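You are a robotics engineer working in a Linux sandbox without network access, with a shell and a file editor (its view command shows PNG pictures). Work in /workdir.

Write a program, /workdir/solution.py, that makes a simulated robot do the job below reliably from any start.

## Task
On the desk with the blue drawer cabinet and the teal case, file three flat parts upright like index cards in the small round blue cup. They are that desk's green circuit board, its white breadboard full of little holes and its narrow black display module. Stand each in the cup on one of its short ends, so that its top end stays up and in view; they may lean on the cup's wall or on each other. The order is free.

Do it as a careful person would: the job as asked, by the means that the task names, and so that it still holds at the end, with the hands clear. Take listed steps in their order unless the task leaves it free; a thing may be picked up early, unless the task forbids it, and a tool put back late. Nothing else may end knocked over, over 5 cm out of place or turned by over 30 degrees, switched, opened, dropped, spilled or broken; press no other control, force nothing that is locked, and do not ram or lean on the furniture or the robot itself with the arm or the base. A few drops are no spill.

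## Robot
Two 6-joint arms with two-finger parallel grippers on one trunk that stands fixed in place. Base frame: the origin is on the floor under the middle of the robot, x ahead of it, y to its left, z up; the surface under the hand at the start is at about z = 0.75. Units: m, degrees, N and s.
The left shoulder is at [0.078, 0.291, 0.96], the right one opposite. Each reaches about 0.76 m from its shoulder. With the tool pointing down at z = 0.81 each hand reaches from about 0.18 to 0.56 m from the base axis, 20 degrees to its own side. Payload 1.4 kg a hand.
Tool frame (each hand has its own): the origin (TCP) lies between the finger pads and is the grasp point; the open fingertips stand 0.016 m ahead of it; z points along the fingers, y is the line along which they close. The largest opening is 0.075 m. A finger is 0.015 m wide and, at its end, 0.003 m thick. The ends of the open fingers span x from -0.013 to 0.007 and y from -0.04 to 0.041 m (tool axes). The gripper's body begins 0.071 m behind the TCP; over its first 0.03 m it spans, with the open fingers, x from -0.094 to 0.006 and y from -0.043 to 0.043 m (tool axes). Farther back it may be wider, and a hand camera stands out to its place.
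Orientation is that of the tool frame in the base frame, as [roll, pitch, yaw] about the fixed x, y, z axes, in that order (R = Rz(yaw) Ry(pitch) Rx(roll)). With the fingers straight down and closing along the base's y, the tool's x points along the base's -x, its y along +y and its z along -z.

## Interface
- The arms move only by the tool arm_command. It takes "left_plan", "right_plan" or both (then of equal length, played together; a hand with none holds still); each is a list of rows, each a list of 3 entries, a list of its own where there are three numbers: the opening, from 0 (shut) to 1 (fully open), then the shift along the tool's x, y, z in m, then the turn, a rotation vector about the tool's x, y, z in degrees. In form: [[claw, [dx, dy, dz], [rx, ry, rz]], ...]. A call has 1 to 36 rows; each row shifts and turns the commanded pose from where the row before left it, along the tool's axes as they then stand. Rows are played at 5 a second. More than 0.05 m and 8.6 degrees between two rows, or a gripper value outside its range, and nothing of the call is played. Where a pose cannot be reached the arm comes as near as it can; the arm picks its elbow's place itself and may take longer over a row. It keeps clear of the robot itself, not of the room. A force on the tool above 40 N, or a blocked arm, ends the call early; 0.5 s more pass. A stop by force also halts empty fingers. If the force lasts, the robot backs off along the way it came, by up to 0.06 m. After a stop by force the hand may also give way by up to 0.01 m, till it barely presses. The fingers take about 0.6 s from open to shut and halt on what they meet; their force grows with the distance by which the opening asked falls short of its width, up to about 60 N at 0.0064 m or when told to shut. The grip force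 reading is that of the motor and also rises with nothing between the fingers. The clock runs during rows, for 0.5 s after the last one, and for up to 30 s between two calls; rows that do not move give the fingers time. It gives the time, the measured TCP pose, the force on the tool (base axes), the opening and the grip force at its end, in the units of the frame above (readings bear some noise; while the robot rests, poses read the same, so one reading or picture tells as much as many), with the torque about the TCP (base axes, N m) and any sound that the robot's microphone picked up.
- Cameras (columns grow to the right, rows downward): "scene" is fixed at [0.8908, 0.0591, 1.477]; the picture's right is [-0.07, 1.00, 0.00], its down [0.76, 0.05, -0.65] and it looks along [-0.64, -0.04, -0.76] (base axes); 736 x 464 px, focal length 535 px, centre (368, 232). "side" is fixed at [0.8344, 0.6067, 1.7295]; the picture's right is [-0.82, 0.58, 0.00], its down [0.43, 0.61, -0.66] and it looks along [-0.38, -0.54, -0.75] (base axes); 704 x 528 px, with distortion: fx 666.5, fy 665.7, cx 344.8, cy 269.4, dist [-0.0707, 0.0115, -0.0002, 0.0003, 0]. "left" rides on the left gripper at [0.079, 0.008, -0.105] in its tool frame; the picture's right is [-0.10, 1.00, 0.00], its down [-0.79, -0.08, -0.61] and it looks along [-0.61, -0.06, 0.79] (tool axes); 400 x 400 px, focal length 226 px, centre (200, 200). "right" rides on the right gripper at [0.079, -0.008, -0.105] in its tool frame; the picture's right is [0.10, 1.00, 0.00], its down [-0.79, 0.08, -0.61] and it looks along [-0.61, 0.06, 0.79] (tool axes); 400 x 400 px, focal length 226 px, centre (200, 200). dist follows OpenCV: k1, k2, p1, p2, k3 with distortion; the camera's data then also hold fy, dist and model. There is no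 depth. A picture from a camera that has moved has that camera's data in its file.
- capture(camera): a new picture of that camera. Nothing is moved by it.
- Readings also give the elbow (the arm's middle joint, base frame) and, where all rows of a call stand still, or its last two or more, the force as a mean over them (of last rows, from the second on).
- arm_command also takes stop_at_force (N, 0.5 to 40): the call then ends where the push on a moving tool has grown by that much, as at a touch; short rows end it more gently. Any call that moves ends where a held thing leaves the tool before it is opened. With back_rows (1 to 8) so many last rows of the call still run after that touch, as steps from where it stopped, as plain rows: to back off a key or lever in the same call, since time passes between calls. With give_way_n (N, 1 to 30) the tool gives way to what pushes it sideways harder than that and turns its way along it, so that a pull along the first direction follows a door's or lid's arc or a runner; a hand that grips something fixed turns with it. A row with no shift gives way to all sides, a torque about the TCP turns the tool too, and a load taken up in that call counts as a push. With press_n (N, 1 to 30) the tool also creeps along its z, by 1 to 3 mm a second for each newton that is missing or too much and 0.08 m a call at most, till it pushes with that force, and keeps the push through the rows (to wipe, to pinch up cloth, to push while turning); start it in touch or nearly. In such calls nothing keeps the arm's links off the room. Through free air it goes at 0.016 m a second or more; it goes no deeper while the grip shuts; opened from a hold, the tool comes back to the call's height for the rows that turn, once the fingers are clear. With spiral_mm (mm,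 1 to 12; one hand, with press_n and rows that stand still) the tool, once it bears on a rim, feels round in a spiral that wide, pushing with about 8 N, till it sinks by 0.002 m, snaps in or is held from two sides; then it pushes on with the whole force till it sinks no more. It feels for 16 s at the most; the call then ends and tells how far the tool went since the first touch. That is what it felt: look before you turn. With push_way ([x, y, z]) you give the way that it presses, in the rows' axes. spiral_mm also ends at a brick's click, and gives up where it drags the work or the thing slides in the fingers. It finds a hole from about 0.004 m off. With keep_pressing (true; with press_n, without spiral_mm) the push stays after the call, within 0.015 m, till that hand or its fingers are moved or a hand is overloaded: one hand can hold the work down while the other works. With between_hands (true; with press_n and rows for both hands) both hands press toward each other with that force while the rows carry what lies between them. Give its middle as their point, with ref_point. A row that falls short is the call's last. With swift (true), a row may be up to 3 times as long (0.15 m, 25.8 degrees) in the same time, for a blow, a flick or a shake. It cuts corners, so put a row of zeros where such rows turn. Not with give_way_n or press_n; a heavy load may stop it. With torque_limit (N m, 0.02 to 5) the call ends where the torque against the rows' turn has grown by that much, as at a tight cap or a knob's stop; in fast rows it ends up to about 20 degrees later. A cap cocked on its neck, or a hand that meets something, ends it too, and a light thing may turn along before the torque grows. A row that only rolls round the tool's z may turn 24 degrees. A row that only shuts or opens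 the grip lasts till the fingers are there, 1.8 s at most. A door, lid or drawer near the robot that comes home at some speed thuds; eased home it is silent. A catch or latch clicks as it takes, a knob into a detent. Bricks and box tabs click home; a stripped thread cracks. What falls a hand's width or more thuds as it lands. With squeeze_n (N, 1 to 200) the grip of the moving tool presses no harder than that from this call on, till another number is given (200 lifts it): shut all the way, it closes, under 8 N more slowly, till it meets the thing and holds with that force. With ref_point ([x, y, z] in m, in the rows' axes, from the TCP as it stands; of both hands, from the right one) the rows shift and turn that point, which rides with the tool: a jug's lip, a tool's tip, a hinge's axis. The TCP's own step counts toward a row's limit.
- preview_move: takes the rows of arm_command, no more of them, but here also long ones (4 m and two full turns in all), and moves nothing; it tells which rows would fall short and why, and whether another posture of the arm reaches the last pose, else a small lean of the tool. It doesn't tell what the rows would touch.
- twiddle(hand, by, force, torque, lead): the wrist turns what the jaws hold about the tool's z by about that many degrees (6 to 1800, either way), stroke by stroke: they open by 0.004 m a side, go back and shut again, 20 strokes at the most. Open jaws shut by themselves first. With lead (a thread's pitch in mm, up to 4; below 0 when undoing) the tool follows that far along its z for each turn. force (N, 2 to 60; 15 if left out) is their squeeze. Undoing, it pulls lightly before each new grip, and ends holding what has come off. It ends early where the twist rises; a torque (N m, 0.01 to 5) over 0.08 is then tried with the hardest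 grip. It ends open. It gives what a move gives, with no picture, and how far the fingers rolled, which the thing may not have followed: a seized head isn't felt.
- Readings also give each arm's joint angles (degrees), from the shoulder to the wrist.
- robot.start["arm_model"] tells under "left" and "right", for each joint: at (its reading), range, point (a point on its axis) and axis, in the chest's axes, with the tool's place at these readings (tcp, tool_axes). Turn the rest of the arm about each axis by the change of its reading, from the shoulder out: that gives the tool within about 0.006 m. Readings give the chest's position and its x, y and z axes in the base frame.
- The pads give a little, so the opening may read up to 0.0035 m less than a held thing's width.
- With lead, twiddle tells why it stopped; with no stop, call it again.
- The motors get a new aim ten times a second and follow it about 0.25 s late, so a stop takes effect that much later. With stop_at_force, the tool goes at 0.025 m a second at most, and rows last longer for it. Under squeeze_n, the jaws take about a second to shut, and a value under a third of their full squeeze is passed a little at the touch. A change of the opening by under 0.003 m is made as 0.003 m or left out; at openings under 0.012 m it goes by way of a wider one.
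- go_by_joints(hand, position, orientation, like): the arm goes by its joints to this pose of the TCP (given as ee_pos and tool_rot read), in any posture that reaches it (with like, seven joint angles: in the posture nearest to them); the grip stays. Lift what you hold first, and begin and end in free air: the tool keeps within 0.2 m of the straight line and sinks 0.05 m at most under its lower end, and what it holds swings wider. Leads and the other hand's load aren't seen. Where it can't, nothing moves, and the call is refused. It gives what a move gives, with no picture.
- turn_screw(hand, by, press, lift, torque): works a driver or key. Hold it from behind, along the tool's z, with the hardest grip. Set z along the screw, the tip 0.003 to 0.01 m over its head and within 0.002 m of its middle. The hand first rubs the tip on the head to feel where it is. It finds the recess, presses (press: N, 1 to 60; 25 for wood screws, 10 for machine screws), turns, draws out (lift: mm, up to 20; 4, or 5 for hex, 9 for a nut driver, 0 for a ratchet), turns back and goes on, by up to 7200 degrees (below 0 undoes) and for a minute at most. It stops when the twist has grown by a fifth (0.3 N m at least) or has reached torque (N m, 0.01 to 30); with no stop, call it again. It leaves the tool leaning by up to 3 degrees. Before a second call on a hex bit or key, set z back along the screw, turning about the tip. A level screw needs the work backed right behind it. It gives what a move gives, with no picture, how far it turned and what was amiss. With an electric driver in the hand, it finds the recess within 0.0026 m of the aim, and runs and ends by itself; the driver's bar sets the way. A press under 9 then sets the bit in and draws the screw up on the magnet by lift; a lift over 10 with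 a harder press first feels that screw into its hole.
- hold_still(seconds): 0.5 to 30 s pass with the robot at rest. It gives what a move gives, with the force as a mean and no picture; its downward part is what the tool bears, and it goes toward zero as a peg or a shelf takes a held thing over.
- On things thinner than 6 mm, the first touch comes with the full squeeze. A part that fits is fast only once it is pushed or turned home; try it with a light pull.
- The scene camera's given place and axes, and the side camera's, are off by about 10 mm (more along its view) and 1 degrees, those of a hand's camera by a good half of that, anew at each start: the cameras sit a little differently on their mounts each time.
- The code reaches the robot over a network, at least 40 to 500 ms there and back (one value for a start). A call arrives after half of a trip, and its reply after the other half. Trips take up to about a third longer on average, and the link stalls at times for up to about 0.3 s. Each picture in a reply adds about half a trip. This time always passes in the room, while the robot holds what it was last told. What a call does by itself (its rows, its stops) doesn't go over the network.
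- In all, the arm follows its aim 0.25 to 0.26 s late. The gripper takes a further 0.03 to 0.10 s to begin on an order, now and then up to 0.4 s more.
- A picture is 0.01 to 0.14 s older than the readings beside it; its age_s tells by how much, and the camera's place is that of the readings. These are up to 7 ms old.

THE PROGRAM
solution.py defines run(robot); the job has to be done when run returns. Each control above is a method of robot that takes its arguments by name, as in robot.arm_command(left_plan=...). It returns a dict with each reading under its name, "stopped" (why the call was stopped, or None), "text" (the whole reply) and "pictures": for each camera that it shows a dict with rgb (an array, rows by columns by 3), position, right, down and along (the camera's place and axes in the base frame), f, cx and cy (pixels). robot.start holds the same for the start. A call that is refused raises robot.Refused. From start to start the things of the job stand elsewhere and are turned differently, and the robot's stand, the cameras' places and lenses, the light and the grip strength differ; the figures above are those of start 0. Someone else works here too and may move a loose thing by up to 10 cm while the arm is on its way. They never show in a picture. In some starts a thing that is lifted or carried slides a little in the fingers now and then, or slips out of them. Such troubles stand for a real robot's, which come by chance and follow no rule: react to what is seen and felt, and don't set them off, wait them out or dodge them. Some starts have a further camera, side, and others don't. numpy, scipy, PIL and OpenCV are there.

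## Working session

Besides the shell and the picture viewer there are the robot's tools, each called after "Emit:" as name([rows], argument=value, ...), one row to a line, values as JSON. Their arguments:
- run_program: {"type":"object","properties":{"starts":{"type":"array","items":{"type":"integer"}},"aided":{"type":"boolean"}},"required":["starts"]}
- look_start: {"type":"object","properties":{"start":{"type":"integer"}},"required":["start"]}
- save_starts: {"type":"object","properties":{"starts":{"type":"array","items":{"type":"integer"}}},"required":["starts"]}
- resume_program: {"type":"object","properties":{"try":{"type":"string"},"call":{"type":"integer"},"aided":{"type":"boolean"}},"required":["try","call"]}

Start 0 reads:
t: 0.0
left_ee_pos: [0.293, 0.1615, 1.0172]
left_tool_rot: [179.8, 0.3, 179.8]
left_wrist_force: [0.6, 0.6, -0.1]
left_torque: [-0.01, -0.01, 0.02]
left_grip_width: 0.075
left_grip_force: 0.0
left_joint angles: [26.7, 8.5, 0.0, 86.9, 84.3, 90.3, 26.5]
left_elbow: [0.1131, 0.273, 1.2211]
right_ee_pos: [0.3618, -0.1558, 0.9457]
right_tool_rot: [179.6, 0.0, -179.8]
right_wrist_force: [-0.3, -0.6, -0.2]
right_torque: [0.01, 0.0, 0.01]
right_grip_width: 0.075
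right_grip_force: 0.0
right_joint angles: [22.5, 22.8, 0.0, 84.9, 72.1, 89.6, 22.3]
right_elbow: [0.173, -0.2529, 1.2031]
chest position: [-0.0001, -0.0001, 0.9601]
chest axes: [[1.0, -0.0004, 0.0], [0.0004, 1.0, 0.0], [0.0, 0.0, 1.0]]
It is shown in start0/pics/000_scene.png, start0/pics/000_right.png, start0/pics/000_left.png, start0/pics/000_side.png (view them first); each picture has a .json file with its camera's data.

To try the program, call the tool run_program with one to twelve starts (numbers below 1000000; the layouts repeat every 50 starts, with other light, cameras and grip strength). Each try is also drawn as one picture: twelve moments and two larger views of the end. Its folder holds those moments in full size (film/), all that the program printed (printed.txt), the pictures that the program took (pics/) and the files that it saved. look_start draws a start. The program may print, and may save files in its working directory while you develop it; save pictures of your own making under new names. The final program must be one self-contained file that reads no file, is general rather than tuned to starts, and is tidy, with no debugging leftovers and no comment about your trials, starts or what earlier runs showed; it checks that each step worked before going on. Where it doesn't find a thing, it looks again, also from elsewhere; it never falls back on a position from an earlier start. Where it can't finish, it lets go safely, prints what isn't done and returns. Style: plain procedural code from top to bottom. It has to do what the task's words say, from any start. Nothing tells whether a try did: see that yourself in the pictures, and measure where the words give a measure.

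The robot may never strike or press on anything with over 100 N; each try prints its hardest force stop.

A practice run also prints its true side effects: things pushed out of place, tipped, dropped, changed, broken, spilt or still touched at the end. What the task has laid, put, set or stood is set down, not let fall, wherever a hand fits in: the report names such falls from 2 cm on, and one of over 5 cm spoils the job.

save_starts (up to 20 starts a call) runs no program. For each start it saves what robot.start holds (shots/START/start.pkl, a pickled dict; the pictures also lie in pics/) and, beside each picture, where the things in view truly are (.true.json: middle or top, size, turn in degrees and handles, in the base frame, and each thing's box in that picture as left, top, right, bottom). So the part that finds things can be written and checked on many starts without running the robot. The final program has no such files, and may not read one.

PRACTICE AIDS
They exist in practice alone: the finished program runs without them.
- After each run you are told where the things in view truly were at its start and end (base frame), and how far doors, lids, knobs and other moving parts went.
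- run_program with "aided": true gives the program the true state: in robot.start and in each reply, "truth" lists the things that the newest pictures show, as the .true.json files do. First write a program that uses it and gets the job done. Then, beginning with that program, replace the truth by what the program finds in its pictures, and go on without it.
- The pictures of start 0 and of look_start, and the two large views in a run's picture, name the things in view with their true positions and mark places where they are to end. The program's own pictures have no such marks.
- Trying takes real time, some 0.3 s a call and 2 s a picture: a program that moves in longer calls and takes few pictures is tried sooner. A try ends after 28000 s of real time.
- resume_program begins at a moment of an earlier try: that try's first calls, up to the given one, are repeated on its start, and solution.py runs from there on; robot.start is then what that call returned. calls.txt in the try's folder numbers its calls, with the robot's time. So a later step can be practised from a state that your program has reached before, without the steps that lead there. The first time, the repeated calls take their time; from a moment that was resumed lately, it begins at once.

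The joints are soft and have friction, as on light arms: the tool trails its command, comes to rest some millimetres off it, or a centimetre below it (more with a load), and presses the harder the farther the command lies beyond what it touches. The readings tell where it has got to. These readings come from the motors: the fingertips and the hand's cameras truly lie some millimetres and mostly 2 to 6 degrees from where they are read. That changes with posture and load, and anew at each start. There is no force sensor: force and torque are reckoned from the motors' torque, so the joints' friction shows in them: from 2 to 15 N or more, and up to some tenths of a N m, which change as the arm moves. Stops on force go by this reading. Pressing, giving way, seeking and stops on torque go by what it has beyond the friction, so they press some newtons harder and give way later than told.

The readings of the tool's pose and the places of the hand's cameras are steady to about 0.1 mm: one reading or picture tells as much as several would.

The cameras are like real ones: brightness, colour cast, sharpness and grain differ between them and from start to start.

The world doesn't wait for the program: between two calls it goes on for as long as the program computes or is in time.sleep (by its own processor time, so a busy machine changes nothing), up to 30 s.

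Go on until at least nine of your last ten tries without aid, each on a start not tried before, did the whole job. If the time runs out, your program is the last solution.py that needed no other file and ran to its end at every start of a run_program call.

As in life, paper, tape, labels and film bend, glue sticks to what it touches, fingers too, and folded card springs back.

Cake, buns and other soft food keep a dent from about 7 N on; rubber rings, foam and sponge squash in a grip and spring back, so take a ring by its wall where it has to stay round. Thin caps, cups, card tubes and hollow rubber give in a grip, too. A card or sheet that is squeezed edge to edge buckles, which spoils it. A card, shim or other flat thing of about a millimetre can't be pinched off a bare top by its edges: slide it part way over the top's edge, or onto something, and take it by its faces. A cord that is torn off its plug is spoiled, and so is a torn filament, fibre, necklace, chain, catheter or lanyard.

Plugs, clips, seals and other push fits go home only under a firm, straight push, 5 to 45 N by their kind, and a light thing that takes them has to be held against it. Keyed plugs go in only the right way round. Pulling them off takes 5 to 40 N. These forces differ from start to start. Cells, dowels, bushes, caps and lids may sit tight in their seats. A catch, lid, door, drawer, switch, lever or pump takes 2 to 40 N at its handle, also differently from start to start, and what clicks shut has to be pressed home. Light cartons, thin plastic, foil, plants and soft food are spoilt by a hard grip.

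```bash
cd /workdir; ls -laR . | head -50; cat start0/pics/*.json; nproc; free -g; python3 -c "import cv2, numpy, scipy; print(cv2.__version__, numpy.__version__, scipy.__version__)"; pip list 2>/dev/null
```

```text
.:
total 16
drwxr-xr-x  4 agent agent 4096 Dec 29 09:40 .
drwxr-xr-x 22 root  root  4096 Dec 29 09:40 ..
drwxr-xr-x  2 agent agent 4096 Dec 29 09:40 pics
drwxr-xr-x  3 agent agent 4096 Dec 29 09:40 start0

./pics:
total 8
drwxr-xr-x 2 agent agent 4096 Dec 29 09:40 .
drwxr-xr-x 4 agent agent 4096 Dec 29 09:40 ..

./start0:
total 12
drwxr-xr-x 3 agent agent 4096 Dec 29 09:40 .
drwxr-xr-x 4 agent agent 4096 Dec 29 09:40 ..
drwxr-xr-x 2 agent agent 4096 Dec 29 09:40 pics

./start0/pics:
total 1456
drwxr-xr-x 2 agent agent   4096 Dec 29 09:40 .
drwxr-xr-x 3 agent agent   4096 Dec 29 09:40 ..
-rw-r--r-- 1 agent agent    197 Jan  1  1970 000_left.json
-rw-r--r-- 1 agent agent 209354 Jan  1  1970 000_left.png
-rw-r--r-- 1 agent agent    197 Jan  1  1970 000_right.json
-rw-r--r-- 1 agent agent 259224 Jan  1  1970 000_right.png
-rw-r--r-- 1 agent agent    197 Jan  1  1970 000_scene.json
-rw-r--r-- 1 agent agent 522738 Jan  1  1970 000_scene.png
-rw-r--r-- 1 agent agent    277 Jan  1  1970 000_side.json
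-rw-r--r-- 1 agent agent 464343 Jan  1  1970 000_side.png
{"position": [0.2146, 0.1702, 1.122], "right": [0.0991, 0.9951, 0.0028], "down": [0.7832, -0.0798, 0.6167], "along": [0.6139, -0.059, -0.7872], "f": 226.4, "cx": 200.0, "cy": 200.0, "age_s": 0.038}{"position": [0.2828, -0.1651, 1.0506], "right": [-0.102, 0.9947, 0.0063], "down": [0.7867, 0.0768, 0.6125], "along": [0.6088, 0.0675, -0.7904], "f": 226.4, "cx": 200.0, "cy": 200.0, "age_s": 0.03}{"position": [0.8908, 0.0591, 1.477], "right": [-0.0685, 0.9977, 0.0], "down": [0.7617, 0.0523, -0.6459], "along": [-0.6444, -0.0442, -0.7634], "f": 535.0, "cx": 368.0, "cy": 232.0, "age_s": 0.092}{"position": [0.8344, 0.6067, 1.7295], "right": [-0.8168, 0.5769, 0.0], "down": [0.4342, 0.6148, -0.6584], "along": [-0.3798, -0.5378, -0.7527], "f": 666.5, "cx": 344.8, "cy": 269.4, "fy": 665.7, "dist": [-0.0707, 0.0115, -0.0002, 0.0003, 0], "model": "radial", "age_s": 0.082}2
               total        used        free      shared  buff/cache   available
Mem:               3           0           3           0           0           3
Swap:              0           0           0
4.12.0 2.3.5 1.16.1
```

View /workdir/start0/pics/000_scene.png

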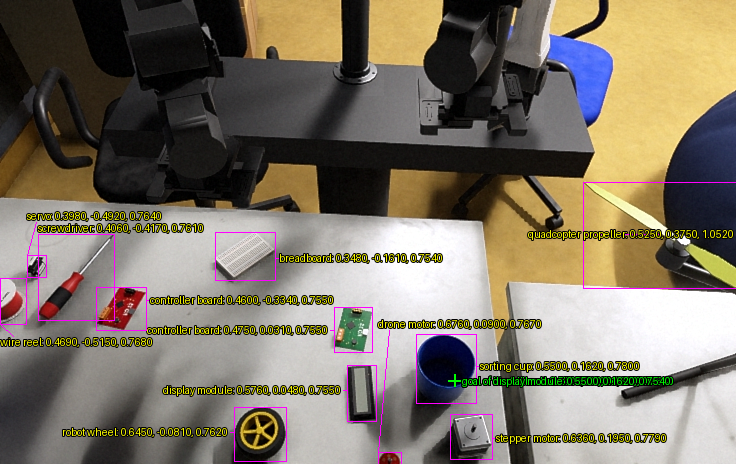

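View /workdir/start0/pics/000_right.png

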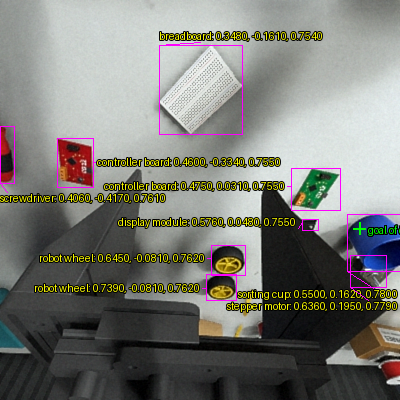

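View /workdir/start0/pics/000_left.png

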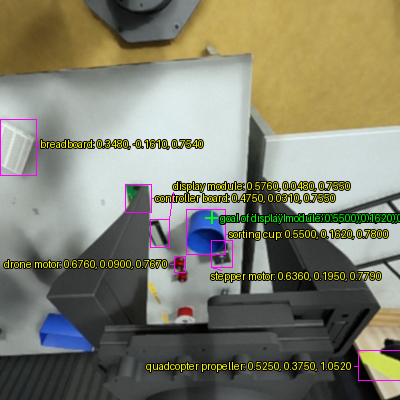

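View /workdir/start0/pics/000_side.png

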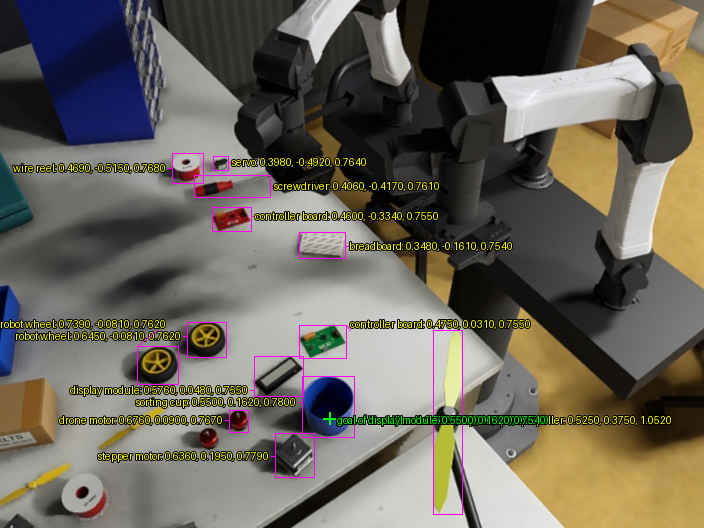

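Emit:
save_starts(starts=[0,1,2,3,4,5,6,7,8,9,10,11,12,13,14,15,16,17,18,19])

```text
shots/0: start.pkl, pics/000_scene.true.json, pics/000_right.true.json, pics/000_left.true.json, pics/000_side.true.json
shots/1: start.pkl, pics/000_scene.true.json, pics/000_right.true.json, pics/000_left.true.json, pics/000_side.true.json
shots/2: start.pkl, pics/000_scene.true.json, pics/000_right.true.json, pics/000_left.true.json, pics/000_side.true.json
shots/3: start.pkl, pics/000_scene.true.json, pics/000_right.true.json, pics/000_left.true.json, pics/000_side.true.json
shots/4: start.pkl, pics/000_scene.true.json, pics/000_right.true.json, pics/000_left.true.json, pics/000_side.true.json
shots/5: start.pkl, pics/000_scene.true.json, pics/000_right.true.json, pics/000_left.true.json, pics/000_side.true.json
shots/6: start.pkl, pics/000_scene.true.json, pics/000_right.true.json, pics/000_left.true.json, pics/000_side.true.json
shots/7: start.pkl, pics/000_scene.true.json, pics/000_right.true.json, pics/000_left.true.json, pics/000_side.true.json
shots/8: start.pkl, pics/000_scene.true.json, pics/000_right.true.json, pics/000_left.true.json, pics/000_side.true.json
shots/9: start.pkl, pics/000_scene.true.json, pics/000_right.true.json, pics/000_left.true.json, pics/000_side.true.json
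shots/10: start.pkl, pics/000_scene.true.json, pics/000_right.true.json, pics/000_left.true.json, pics/000_side.true.json
shots/11: start.pkl, pics/000_scene.true.json, pics/000_right.true.json, pics/000_left.true.json, pics/000_side.true.json
shots/12: start.pkl, pics/000_scene.true.json, pics/000_right.true.json, pics/000_left.true.json, pics/000_side.true.json
shots/13: start.pkl, pics/000_scene.true.json, pics/000_right.true.json, pics/000_left.true.json, pics/000_side.true.json
shots/14: start.pkl, pics/000_scene.true.json, pics/000_right.true.json, pics/000_left.true.json, pics/000_side.true.json
shots/15: start.pkl, pics/000_scene.true.json, pics/000_right.true.json, pics/000_left.true.json, pics/000_side.true.json
shots/16: start.pkl, pics/000_scene.true.json, pics/000_right.true.json, pics/000_left.true.json, pics/000_side.true.json
shots/17: start.pkl, pics/000_scene.true.json, pics/000_right.true.json, pics/000_left.true.json, pics/000_side.true.json
shots/18: start.pkl, pics/000_scene.true.json, pics/000_right.true.json, pics/000_left.true.json, pics/000_side.true.json
shots/19: start.pkl, pics/000_scene.true.json, pics/000_right.true.json, pics/000_left.true.json, pics/000_side.true.json
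```

```bash
cd /workdir; ls -R shots/0; cat shots/0/pics/000_scene.true.json; echo; cat shots/0/pics/000_side.true.json; python3 -c "
import pickle
s=pickle.load(open('shots/0/start.pkl','rb'))
for k,v in s.items():
    if k=='pictures':
        for c,p in v.items(): print(c,{a:(b.shape if hasattr(b,'shape') else b) for a,b in p.items()})
    else: print(k,':',v)
"
```

```text
shots/0:
pics
start.pkl

shots/0/pics:
000_left.json
000_left.png
000_left.true.json
000_right.json
000_right.png
000_right.true.json
000_scene.json
000_scene.png
000_scene.true.json
000_side.json
000_side.png
000_side.true.json
{"time_s": 0.0, "things": [{"name": "breadboard", "centre": [0.348, -0.161, 0.754], "size": [0.084, 0.055, 0.009], "yaw": -42.0, "tilt": 0, "foot_top_z": [0.75, 0.759], "box": [215, 232, 275, 280]}, {"name": "spare cup", "top": [0.55, 0.162, 0.754], "size": [0.049, 0.049], "yaw": -6.0}, {"name": "controller board", "centre": [0.475, 0.031, 0.755], "size": [0.07, 0.046, 0.01], "yaw": 172.0, "tilt": 0, "foot_top_z": [0.75, 0.76], "box": [334, 307, 372, 352]}, {"name": "display module", "centre": [0.576, 0.048, 0.755], "size": [0.08, 0.036, 0.01], "yaw": -173.0, "tilt": 0, "foot_top_z": [0.75, 0.76], "box": [347, 365, 376, 421]}, {"name": "controller board", "centre": [0.46, -0.334, 0.755], "size": [0.07, 0.046, 0.01], "yaw": 170.0, "tilt": 0, "foot_top_z": [0.75, 0.76], "box": [96, 287, 146, 330]}, {"name": "quadcopter propeller", "centre": [0.525, 0.375, 1.052], "moves": "turns", "axis": [0.0, 0.0, 1.0], "pivot": [0.525, 0.375, 1.05], "now": 0.0, "shut_open": [0.0, 360.0], "box": [583, 182, 736, 288]}, {"name": "screwdriver", "centre": [0.406, -0.417, 0.761], "size": [0.173, 0.021, 0.025], "yaw": 164.0, "tilt": 30, "foot_top_z": [0.745, 0.777], "box": [38, 234, 114, 320]},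 {"name": "robot wheel", "centre": [0.645, -0.081, 0.762], "size": [0.065, 0.065, 0.025], "yaw": -156.0, "tilt": 0, "foot_top_z": [0.75, 0.775], "box": [234, 407, 286, 461]}, {"name": "sorting cup", "centre": [0.55, 0.162, 0.78], "size": [0.08, 0.078, 0.06], "yaw": -6.0, "tilt": 0, "foot_top_z": [0.75, 0.81], "box": [416, 334, 476, 403]}, {"name": "servo", "centre": [0.398, -0.492, 0.764], "size": [0.026, 0.012, 0.028], "yaw": 176.0, "tilt": 0, "foot_top_z": [0.75, 0.778], "box": [27, 255, 46, 277]}, {"name": "wire reel", "centre": [0.469, -0.515, 0.768], "size": [0.06, 0.06, 0.036], "yaw": 166.0, "tilt": 0, "foot_top_z": [0.75, 0.786], "box": [0, 278, 26, 324]}, {"name": "stepper motor", "centre": [0.636, 0.195, 0.779], "size": [0.042, 0.042, 0.059], "yaw": -169.0, "tilt": 0, "foot_top_z": [0.75, 0.809], "box": [450, 414, 492, 459]}, {"name": "robot wheel", "centre": [0.739, -0.081, 0.762], "size": [0.065, 0.065, 0.025], "yaw": 173.0, "tilt": 0, "foot_top_z": [0.75, 0.775]}, {"name": "drone motor", "centre": [0.676, 0.09, 0.767], "size": [0.028, 0.028, 0.035], "yaw": -172.0, "tilt": 0, "foot_top_z": [0.75, 0.785], "box": [378, 452, 401, 464]}]}
{"time_s": 0.0, "things": [{"name": "breadboard", "centre": [0.348, -0.161, 0.754], "size": [0.084, 0.055, 0.009], "yaw": -42.0, "tilt": 0, "foot_top_z": [0.75, 0.759], "box": [299, 232, 345, 258]}, {"name": "spare cup", "top": [0.55, 0.162, 0.754], "size": [0.049, 0.049], "yaw": -6.0}, {"name": "controller board", "centre": [0.475, 0.031, 0.755], "size": [0.07, 0.046, 0.01], "yaw": 172.0, "tilt": 0, "foot_top_z": [0.75, 0.76], "box": [299, 325, 346, 358]}, {"name": "display module", "centre": [0.576, 0.048, 0.755], "size": [0.08, 0.036, 0.01], "yaw": -173.0, "tilt": 0, "foot_top_z": [0.75, 0.76], "box": [254, 356, 303, 396]}, {"name":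 "controller board", "centre": [0.46, -0.334, 0.755], "size": [0.07, 0.046, 0.01], "yaw": 170.0, "tilt": 0, "foot_top_z": [0.75, 0.76], "box": [212, 207, 251, 231]}, {"name": "quadcopter propeller", "centre": [0.525, 0.375, 1.052], "moves": "turns", "axis": [0.0, 0.0, 1.0], "pivot": [0.525, 0.375, 1.05], "now": 0.0, "shut_open": [0.0, 360.0], "box": [433, 330, 462, 514]}, {"name": "screwdriver", "centre": [0.406, -0.417, 0.761], "size": [0.173, 0.021, 0.025], "yaw": 164.0, "tilt": 30, "foot_top_z": [0.745, 0.777], "box": [194, 175, 270, 197]}, {"name": "robot wheel", "centre": [0.645, -0.081, 0.762], "size": [0.065, 0.065, 0.025], "yaw": -156.0, "tilt": 0, "foot_top_z": [0.75, 0.775], "box": [187, 322, 226, 357]}, {"name": "sorting cup", "centre": [0.55, 0.162, 0.78], "size": [0.08, 0.078, 0.06], "yaw": -6.0, "tilt": 0, "foot_top_z": [0.75, 0.81], "box": [302, 376, 354, 437]}, {"name": "servo", "centre": [0.398, -0.492, 0.764], "size": [0.026, 0.012, 0.028], "yaw": 176.0, "tilt": 0, "foot_top_z": [0.75, 0.778], "box": [213, 156, 228, 170]}, {"name": "wire reel", "centre": [0.469, -0.515, 0.768], "size": [0.06, 0.06, 0.036], "yaw": 166.0, "tilt": 0, "foot_top_z": [0.75, 0.786], "box": [172, 153, 203, 183]}, {"name": "stepper motor", "centre": [0.636, 0.195, 0.779], "size": [0.042, 0.042, 0.059], "yaw": -169.0, "tilt": 0, "foot_top_z": [0.75, 0.809], "box": [275, 433, 314, 477]}, {"name": "robot wheel", "centre": [0.739, -0.081, 0.762], "size": [0.065, 0.065, 0.025], "yaw": 173.0, "tilt": 0, "foot_top_z": [0.75, 0.775], "box": [137, 346, 178, 384]}, {"name": "drone motor", "centre": [0.676, 0.09, 0.767], "size": [0.028, 0.028, 0.035], "yaw": -172.0, "tilt": 0, "foot_top_z": [0.75, 0.785], "box": [229, 410, 248, 432]}]}stopped : None
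text : t: 0.0
left_ee_pos: [0.293, 0.1615, 1.0172]
left_tool_rot: [179.8, 0.3, 179.8]
left_wrist_force: [0.6, 0.6, -0.1]
left_torque: [-0.01, -0.01, 0.02]
left_grip_width: 0.075
left_grip_force: 0.0
left_joint angles: [26.7, 8.5, 0.0, 86.9, 84.3, 90.3, 26.5]
left_elbow: [0.1131, 0.273, 1.2211]
right_ee_pos: [0.3618, -0.1558, 0.9457]
right_tool_rot: [179.6, 0.0, -179.8]
right_wrist_force: [-0.3, -0.6, -0.2]
right_torque: [0.01, 0.0, 0.01]
right_grip_width: 0.075
right_grip_force: 0.0
right_joint angles: [22.5, 22.8, 0.0, 84.9, 72.1, 89.6, 22.3]
right_elbow: [0.173, -0.2529, 1.2031]
chest position: [-0.0001, -0.0001, 0.9601]
chest axes: [[1.0, -0.0004, 0.0], [0.0004, 1.0, 0.0], [0.0, 0.0, 1.0]]
t : 0.0
left_ee_pos : [0.293, 0.1615, 1.0172]
left_tool_rot : [179.8, 0.3, 179.8]
left_wrist_force : [0.6, 0.6, -0.1]
left_torque : [-0.01, -0.01, 0.02]
left_grip_width : 0.075
left_grip_force : 0.0
left_joint angles : [26.7, 8.5, 0.0, 86.9, 84.3, 90.3, 26.5]
left_elbow : [0.1131, 0.273, 1.2211]
right_ee_pos : [0.3618, -0.1558, 0.9457]
right_tool_rot : [179.6, 0.0, -179.8]
right_wrist_force : [-0.3, -0.6, -0.2]
right_torque : [0.01, 0.0, 0.01]
right_grip_width : 0.075
right_grip_force : 0.0
right_joint angles : [22.5, 22.8, 0.0, 84.9, 72.1, 89.6, 22.3]
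right_elbow : [0.173, -0.2529, 1.2031]
chest position : [-0.0001, -0.0001, 0.9601]
chest axes : [[1.0, -0.0004, 0.0], [0.0004, 1.0, 0.0], [0.0, 0.0, 1.0]]
scene {'position': (3,), 'right': (3,), 'down': (3,), 'along': (3,), 'f': 535.0, 'cx': 368.0, 'cy': 232.0, 'age_s': 0.092, 'rgb': (464, 736, 3)}
right {'position': (3,), 'right': (3,), 'down': (3,), 'along': (3,), 'f': 226.4, 'cx': 200.0, 'cy': 200.0, 'age_s': 0.03, 'rgb': (400, 400, 3)}
left {'position': (3,), 'right': (3,), 'down': (3,), 'along': (3,), 'f': 226.4, 'cx': 200.0, 'cy': 200.0, 'age_s': 0.038, 'rgb': (400, 400, 3)}
side {'position': (3,), 'right': (3,), 'down': (3,), 'along': (3,), 'f': 666.5, 'cx': 344.8, 'cy': 269.4, 'fy': 665.7, 'dist': (5,), 'model': 'radial', 'age_s': 0.082, 'rgb': (528, 704, 3)}
arm_model : {'left': {'at': [26.7, 8.52, 0.0, 86.93, 84.31, 90.29, 26.51], 'range': [[-148.0, 173.0], [-88.0, 118.0], [0.0, 0.0], [2.0, 175.0], [-88.0, 88.0], [2.0, 178.0], [-118.0, 118.0]], 'point': [[0.06, 0.3, -0.0409], [0.0779, 0.291, 0.0], [0.0779, 0.291, 0.0], [0.1128, 0.2734, 0.2611], [0.3358, 0.1613, 0.2976], [0.3714, 0.1434, 0.2237], [0.3363, 0.1613, 0.1883]], 'axis': [[0.0, 0.0, -1.0], [0.4493, 0.8934, 0.0], [0.0, 0.0, 0.0], [0.4493, 0.8934, 0.0], [0.4493, 0.8934, 0.0], [0.8934, -0.4493, 0.0041], [-0.006, -0.0026, 1.0]], 'slides': [False, False, False, False, False, False, False], 'tcp': [0.2931, 0.1617, 0.057], 'tool_axes': [[-1.0, 0.0032, -0.0059], [0.0032, 1.0, 0.0026], [0.006, 0.0026, -1.0]]}, 'right': {'at': [22.52, 22.85, 0.0, 84.87, 72.15, 89.63, 22.34], 'range': [[-148.0, 173.0], [-88.0, 118.0], [0.0, 0.0], [2.0, 175.0], [-88.0, 88.0], [2.0, 178.0], [-118.0, 118.0]], 'point': [[0.06, -0.3, -0.0409], [0.0785, -0.2923, 0.0], [0.0785, -0.2923, 0.0], [0.1732, -0.2531, 0.2433], [0.4056, -0.1567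, 0.2259], [0.4423, -0.1415, 0.152], [0.4058, -0.1564, 0.1166]], 'axis': [[0.0, 0.0, 1.0], [-0.383, 0.9238, 0.0], [0.0, 0.0, 0.0], [-0.383, 0.9238, 0.0], [-0.383, 0.9238, 0.0], [-0.9238, -0.383, -0.0024], [-0.0003, 0.0069, -1.0]], 'slides': [False, False, False, False, False, False, False], 'tcp': [0.3617, -0.1556, -0.0144], 'tool_axes': [[-1.0, -0.0032, 0.0003], [-0.0032, 1.0, 0.0069], [-0.0003, 0.0069, -1.0]]}}
```

Emit:
save_starts(starts=[20,21,22,23,24,25,26,27,28,29,30,31,32,33,34,35,36,37,38,39])

```text
shots/20: start.pkl, pics/000_scene.true.json, pics/000_right.true.json, pics/000_left.true.json, pics/000_side.true.json
shots/21: start.pkl, pics/000_scene.true.json, pics/000_right.true.json, pics/000_left.true.json, pics/000_side.true.json
shots/22: start.pkl, pics/000_scene.true.json, pics/000_right.true.json, pics/000_left.true.json, pics/000_side.true.json
shots/23: start.pkl, pics/000_scene.true.json, pics/000_right.true.json, pics/000_left.true.json, pics/000_side.true.json
shots/24: start.pkl, pics/000_scene.true.json, pics/000_right.true.json, pics/000_left.true.json, pics/000_side.true.json
shots/25: start.pkl, pics/000_scene.true.json, pics/000_right.true.json, pics/000_left.true.json, pics/000_side.true.json
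shots/26: start.pkl, pics/000_scene.true.json, pics/000_right.true.json, pics/000_left.true.json, pics/000_side.true.json
shots/27: start.pkl, pics/000_scene.true.json, pics/000_right.true.json, pics/000_left.true.json, pics/000_side.true.json
shots/28: start.pkl, pics/000_scene.true.json, pics/000_right.true.json, pics/000_left.true.json, pics/000_side.true.json
shots/29: start.pkl, pics/000_scene.true.json, pics/000_right.true.json, pics/000_left.true.json, pics/000_side.true.json
shots/30: start.pkl, pics/000_scene.true.json, pics/000_right.true.json, pics/000_left.true.json, pics/000_side.true.json
shots/31: start.pkl, pics/000_scene.true.json, pics/000_right.true.json, pics/000_left.true.json, pics/000_side.true.json
shots/32: start.pkl, pics/000_scene.true.json, pics/000_right.true.json, pics/000_left.true.json, pics/000_side.true.json
shots/33: start.pkl, pics/000_scene.true.json, pics/000_right.true.json, pics/000_left.true.json, pics/000_side.true.json
shots/34: start.pkl, pics/000_scene.true.json, pics/000_right.true.json, pics/000_left.true.json, pics/000_side.true.json
shots/35: start.pkl, pics/000_scene.true.json, pics/000_right.true.json, pics/000_left.true.json, pics/000_side.true.json
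shots/36: start.pkl, pics/000_scene.true.json, pics/000_right.true.json, pics/000_left.true.json, pics/000_side.true.json
shots/37: start.pkl, pics/000_scene.true.json, pics/000_right.true.json, pics/000_left.true.json, pics/000_side.true.json
shots/38: start.pkl, pics/000_scene.true.json, pics/000_right.true.json, pics/000_left.true.json, pics/000_side.true.json
shots/39: start.pkl, pics/000_scene.true.json, pics/000_right.true.json, pics/000_left.true.json, pics/000_side.true.json
```

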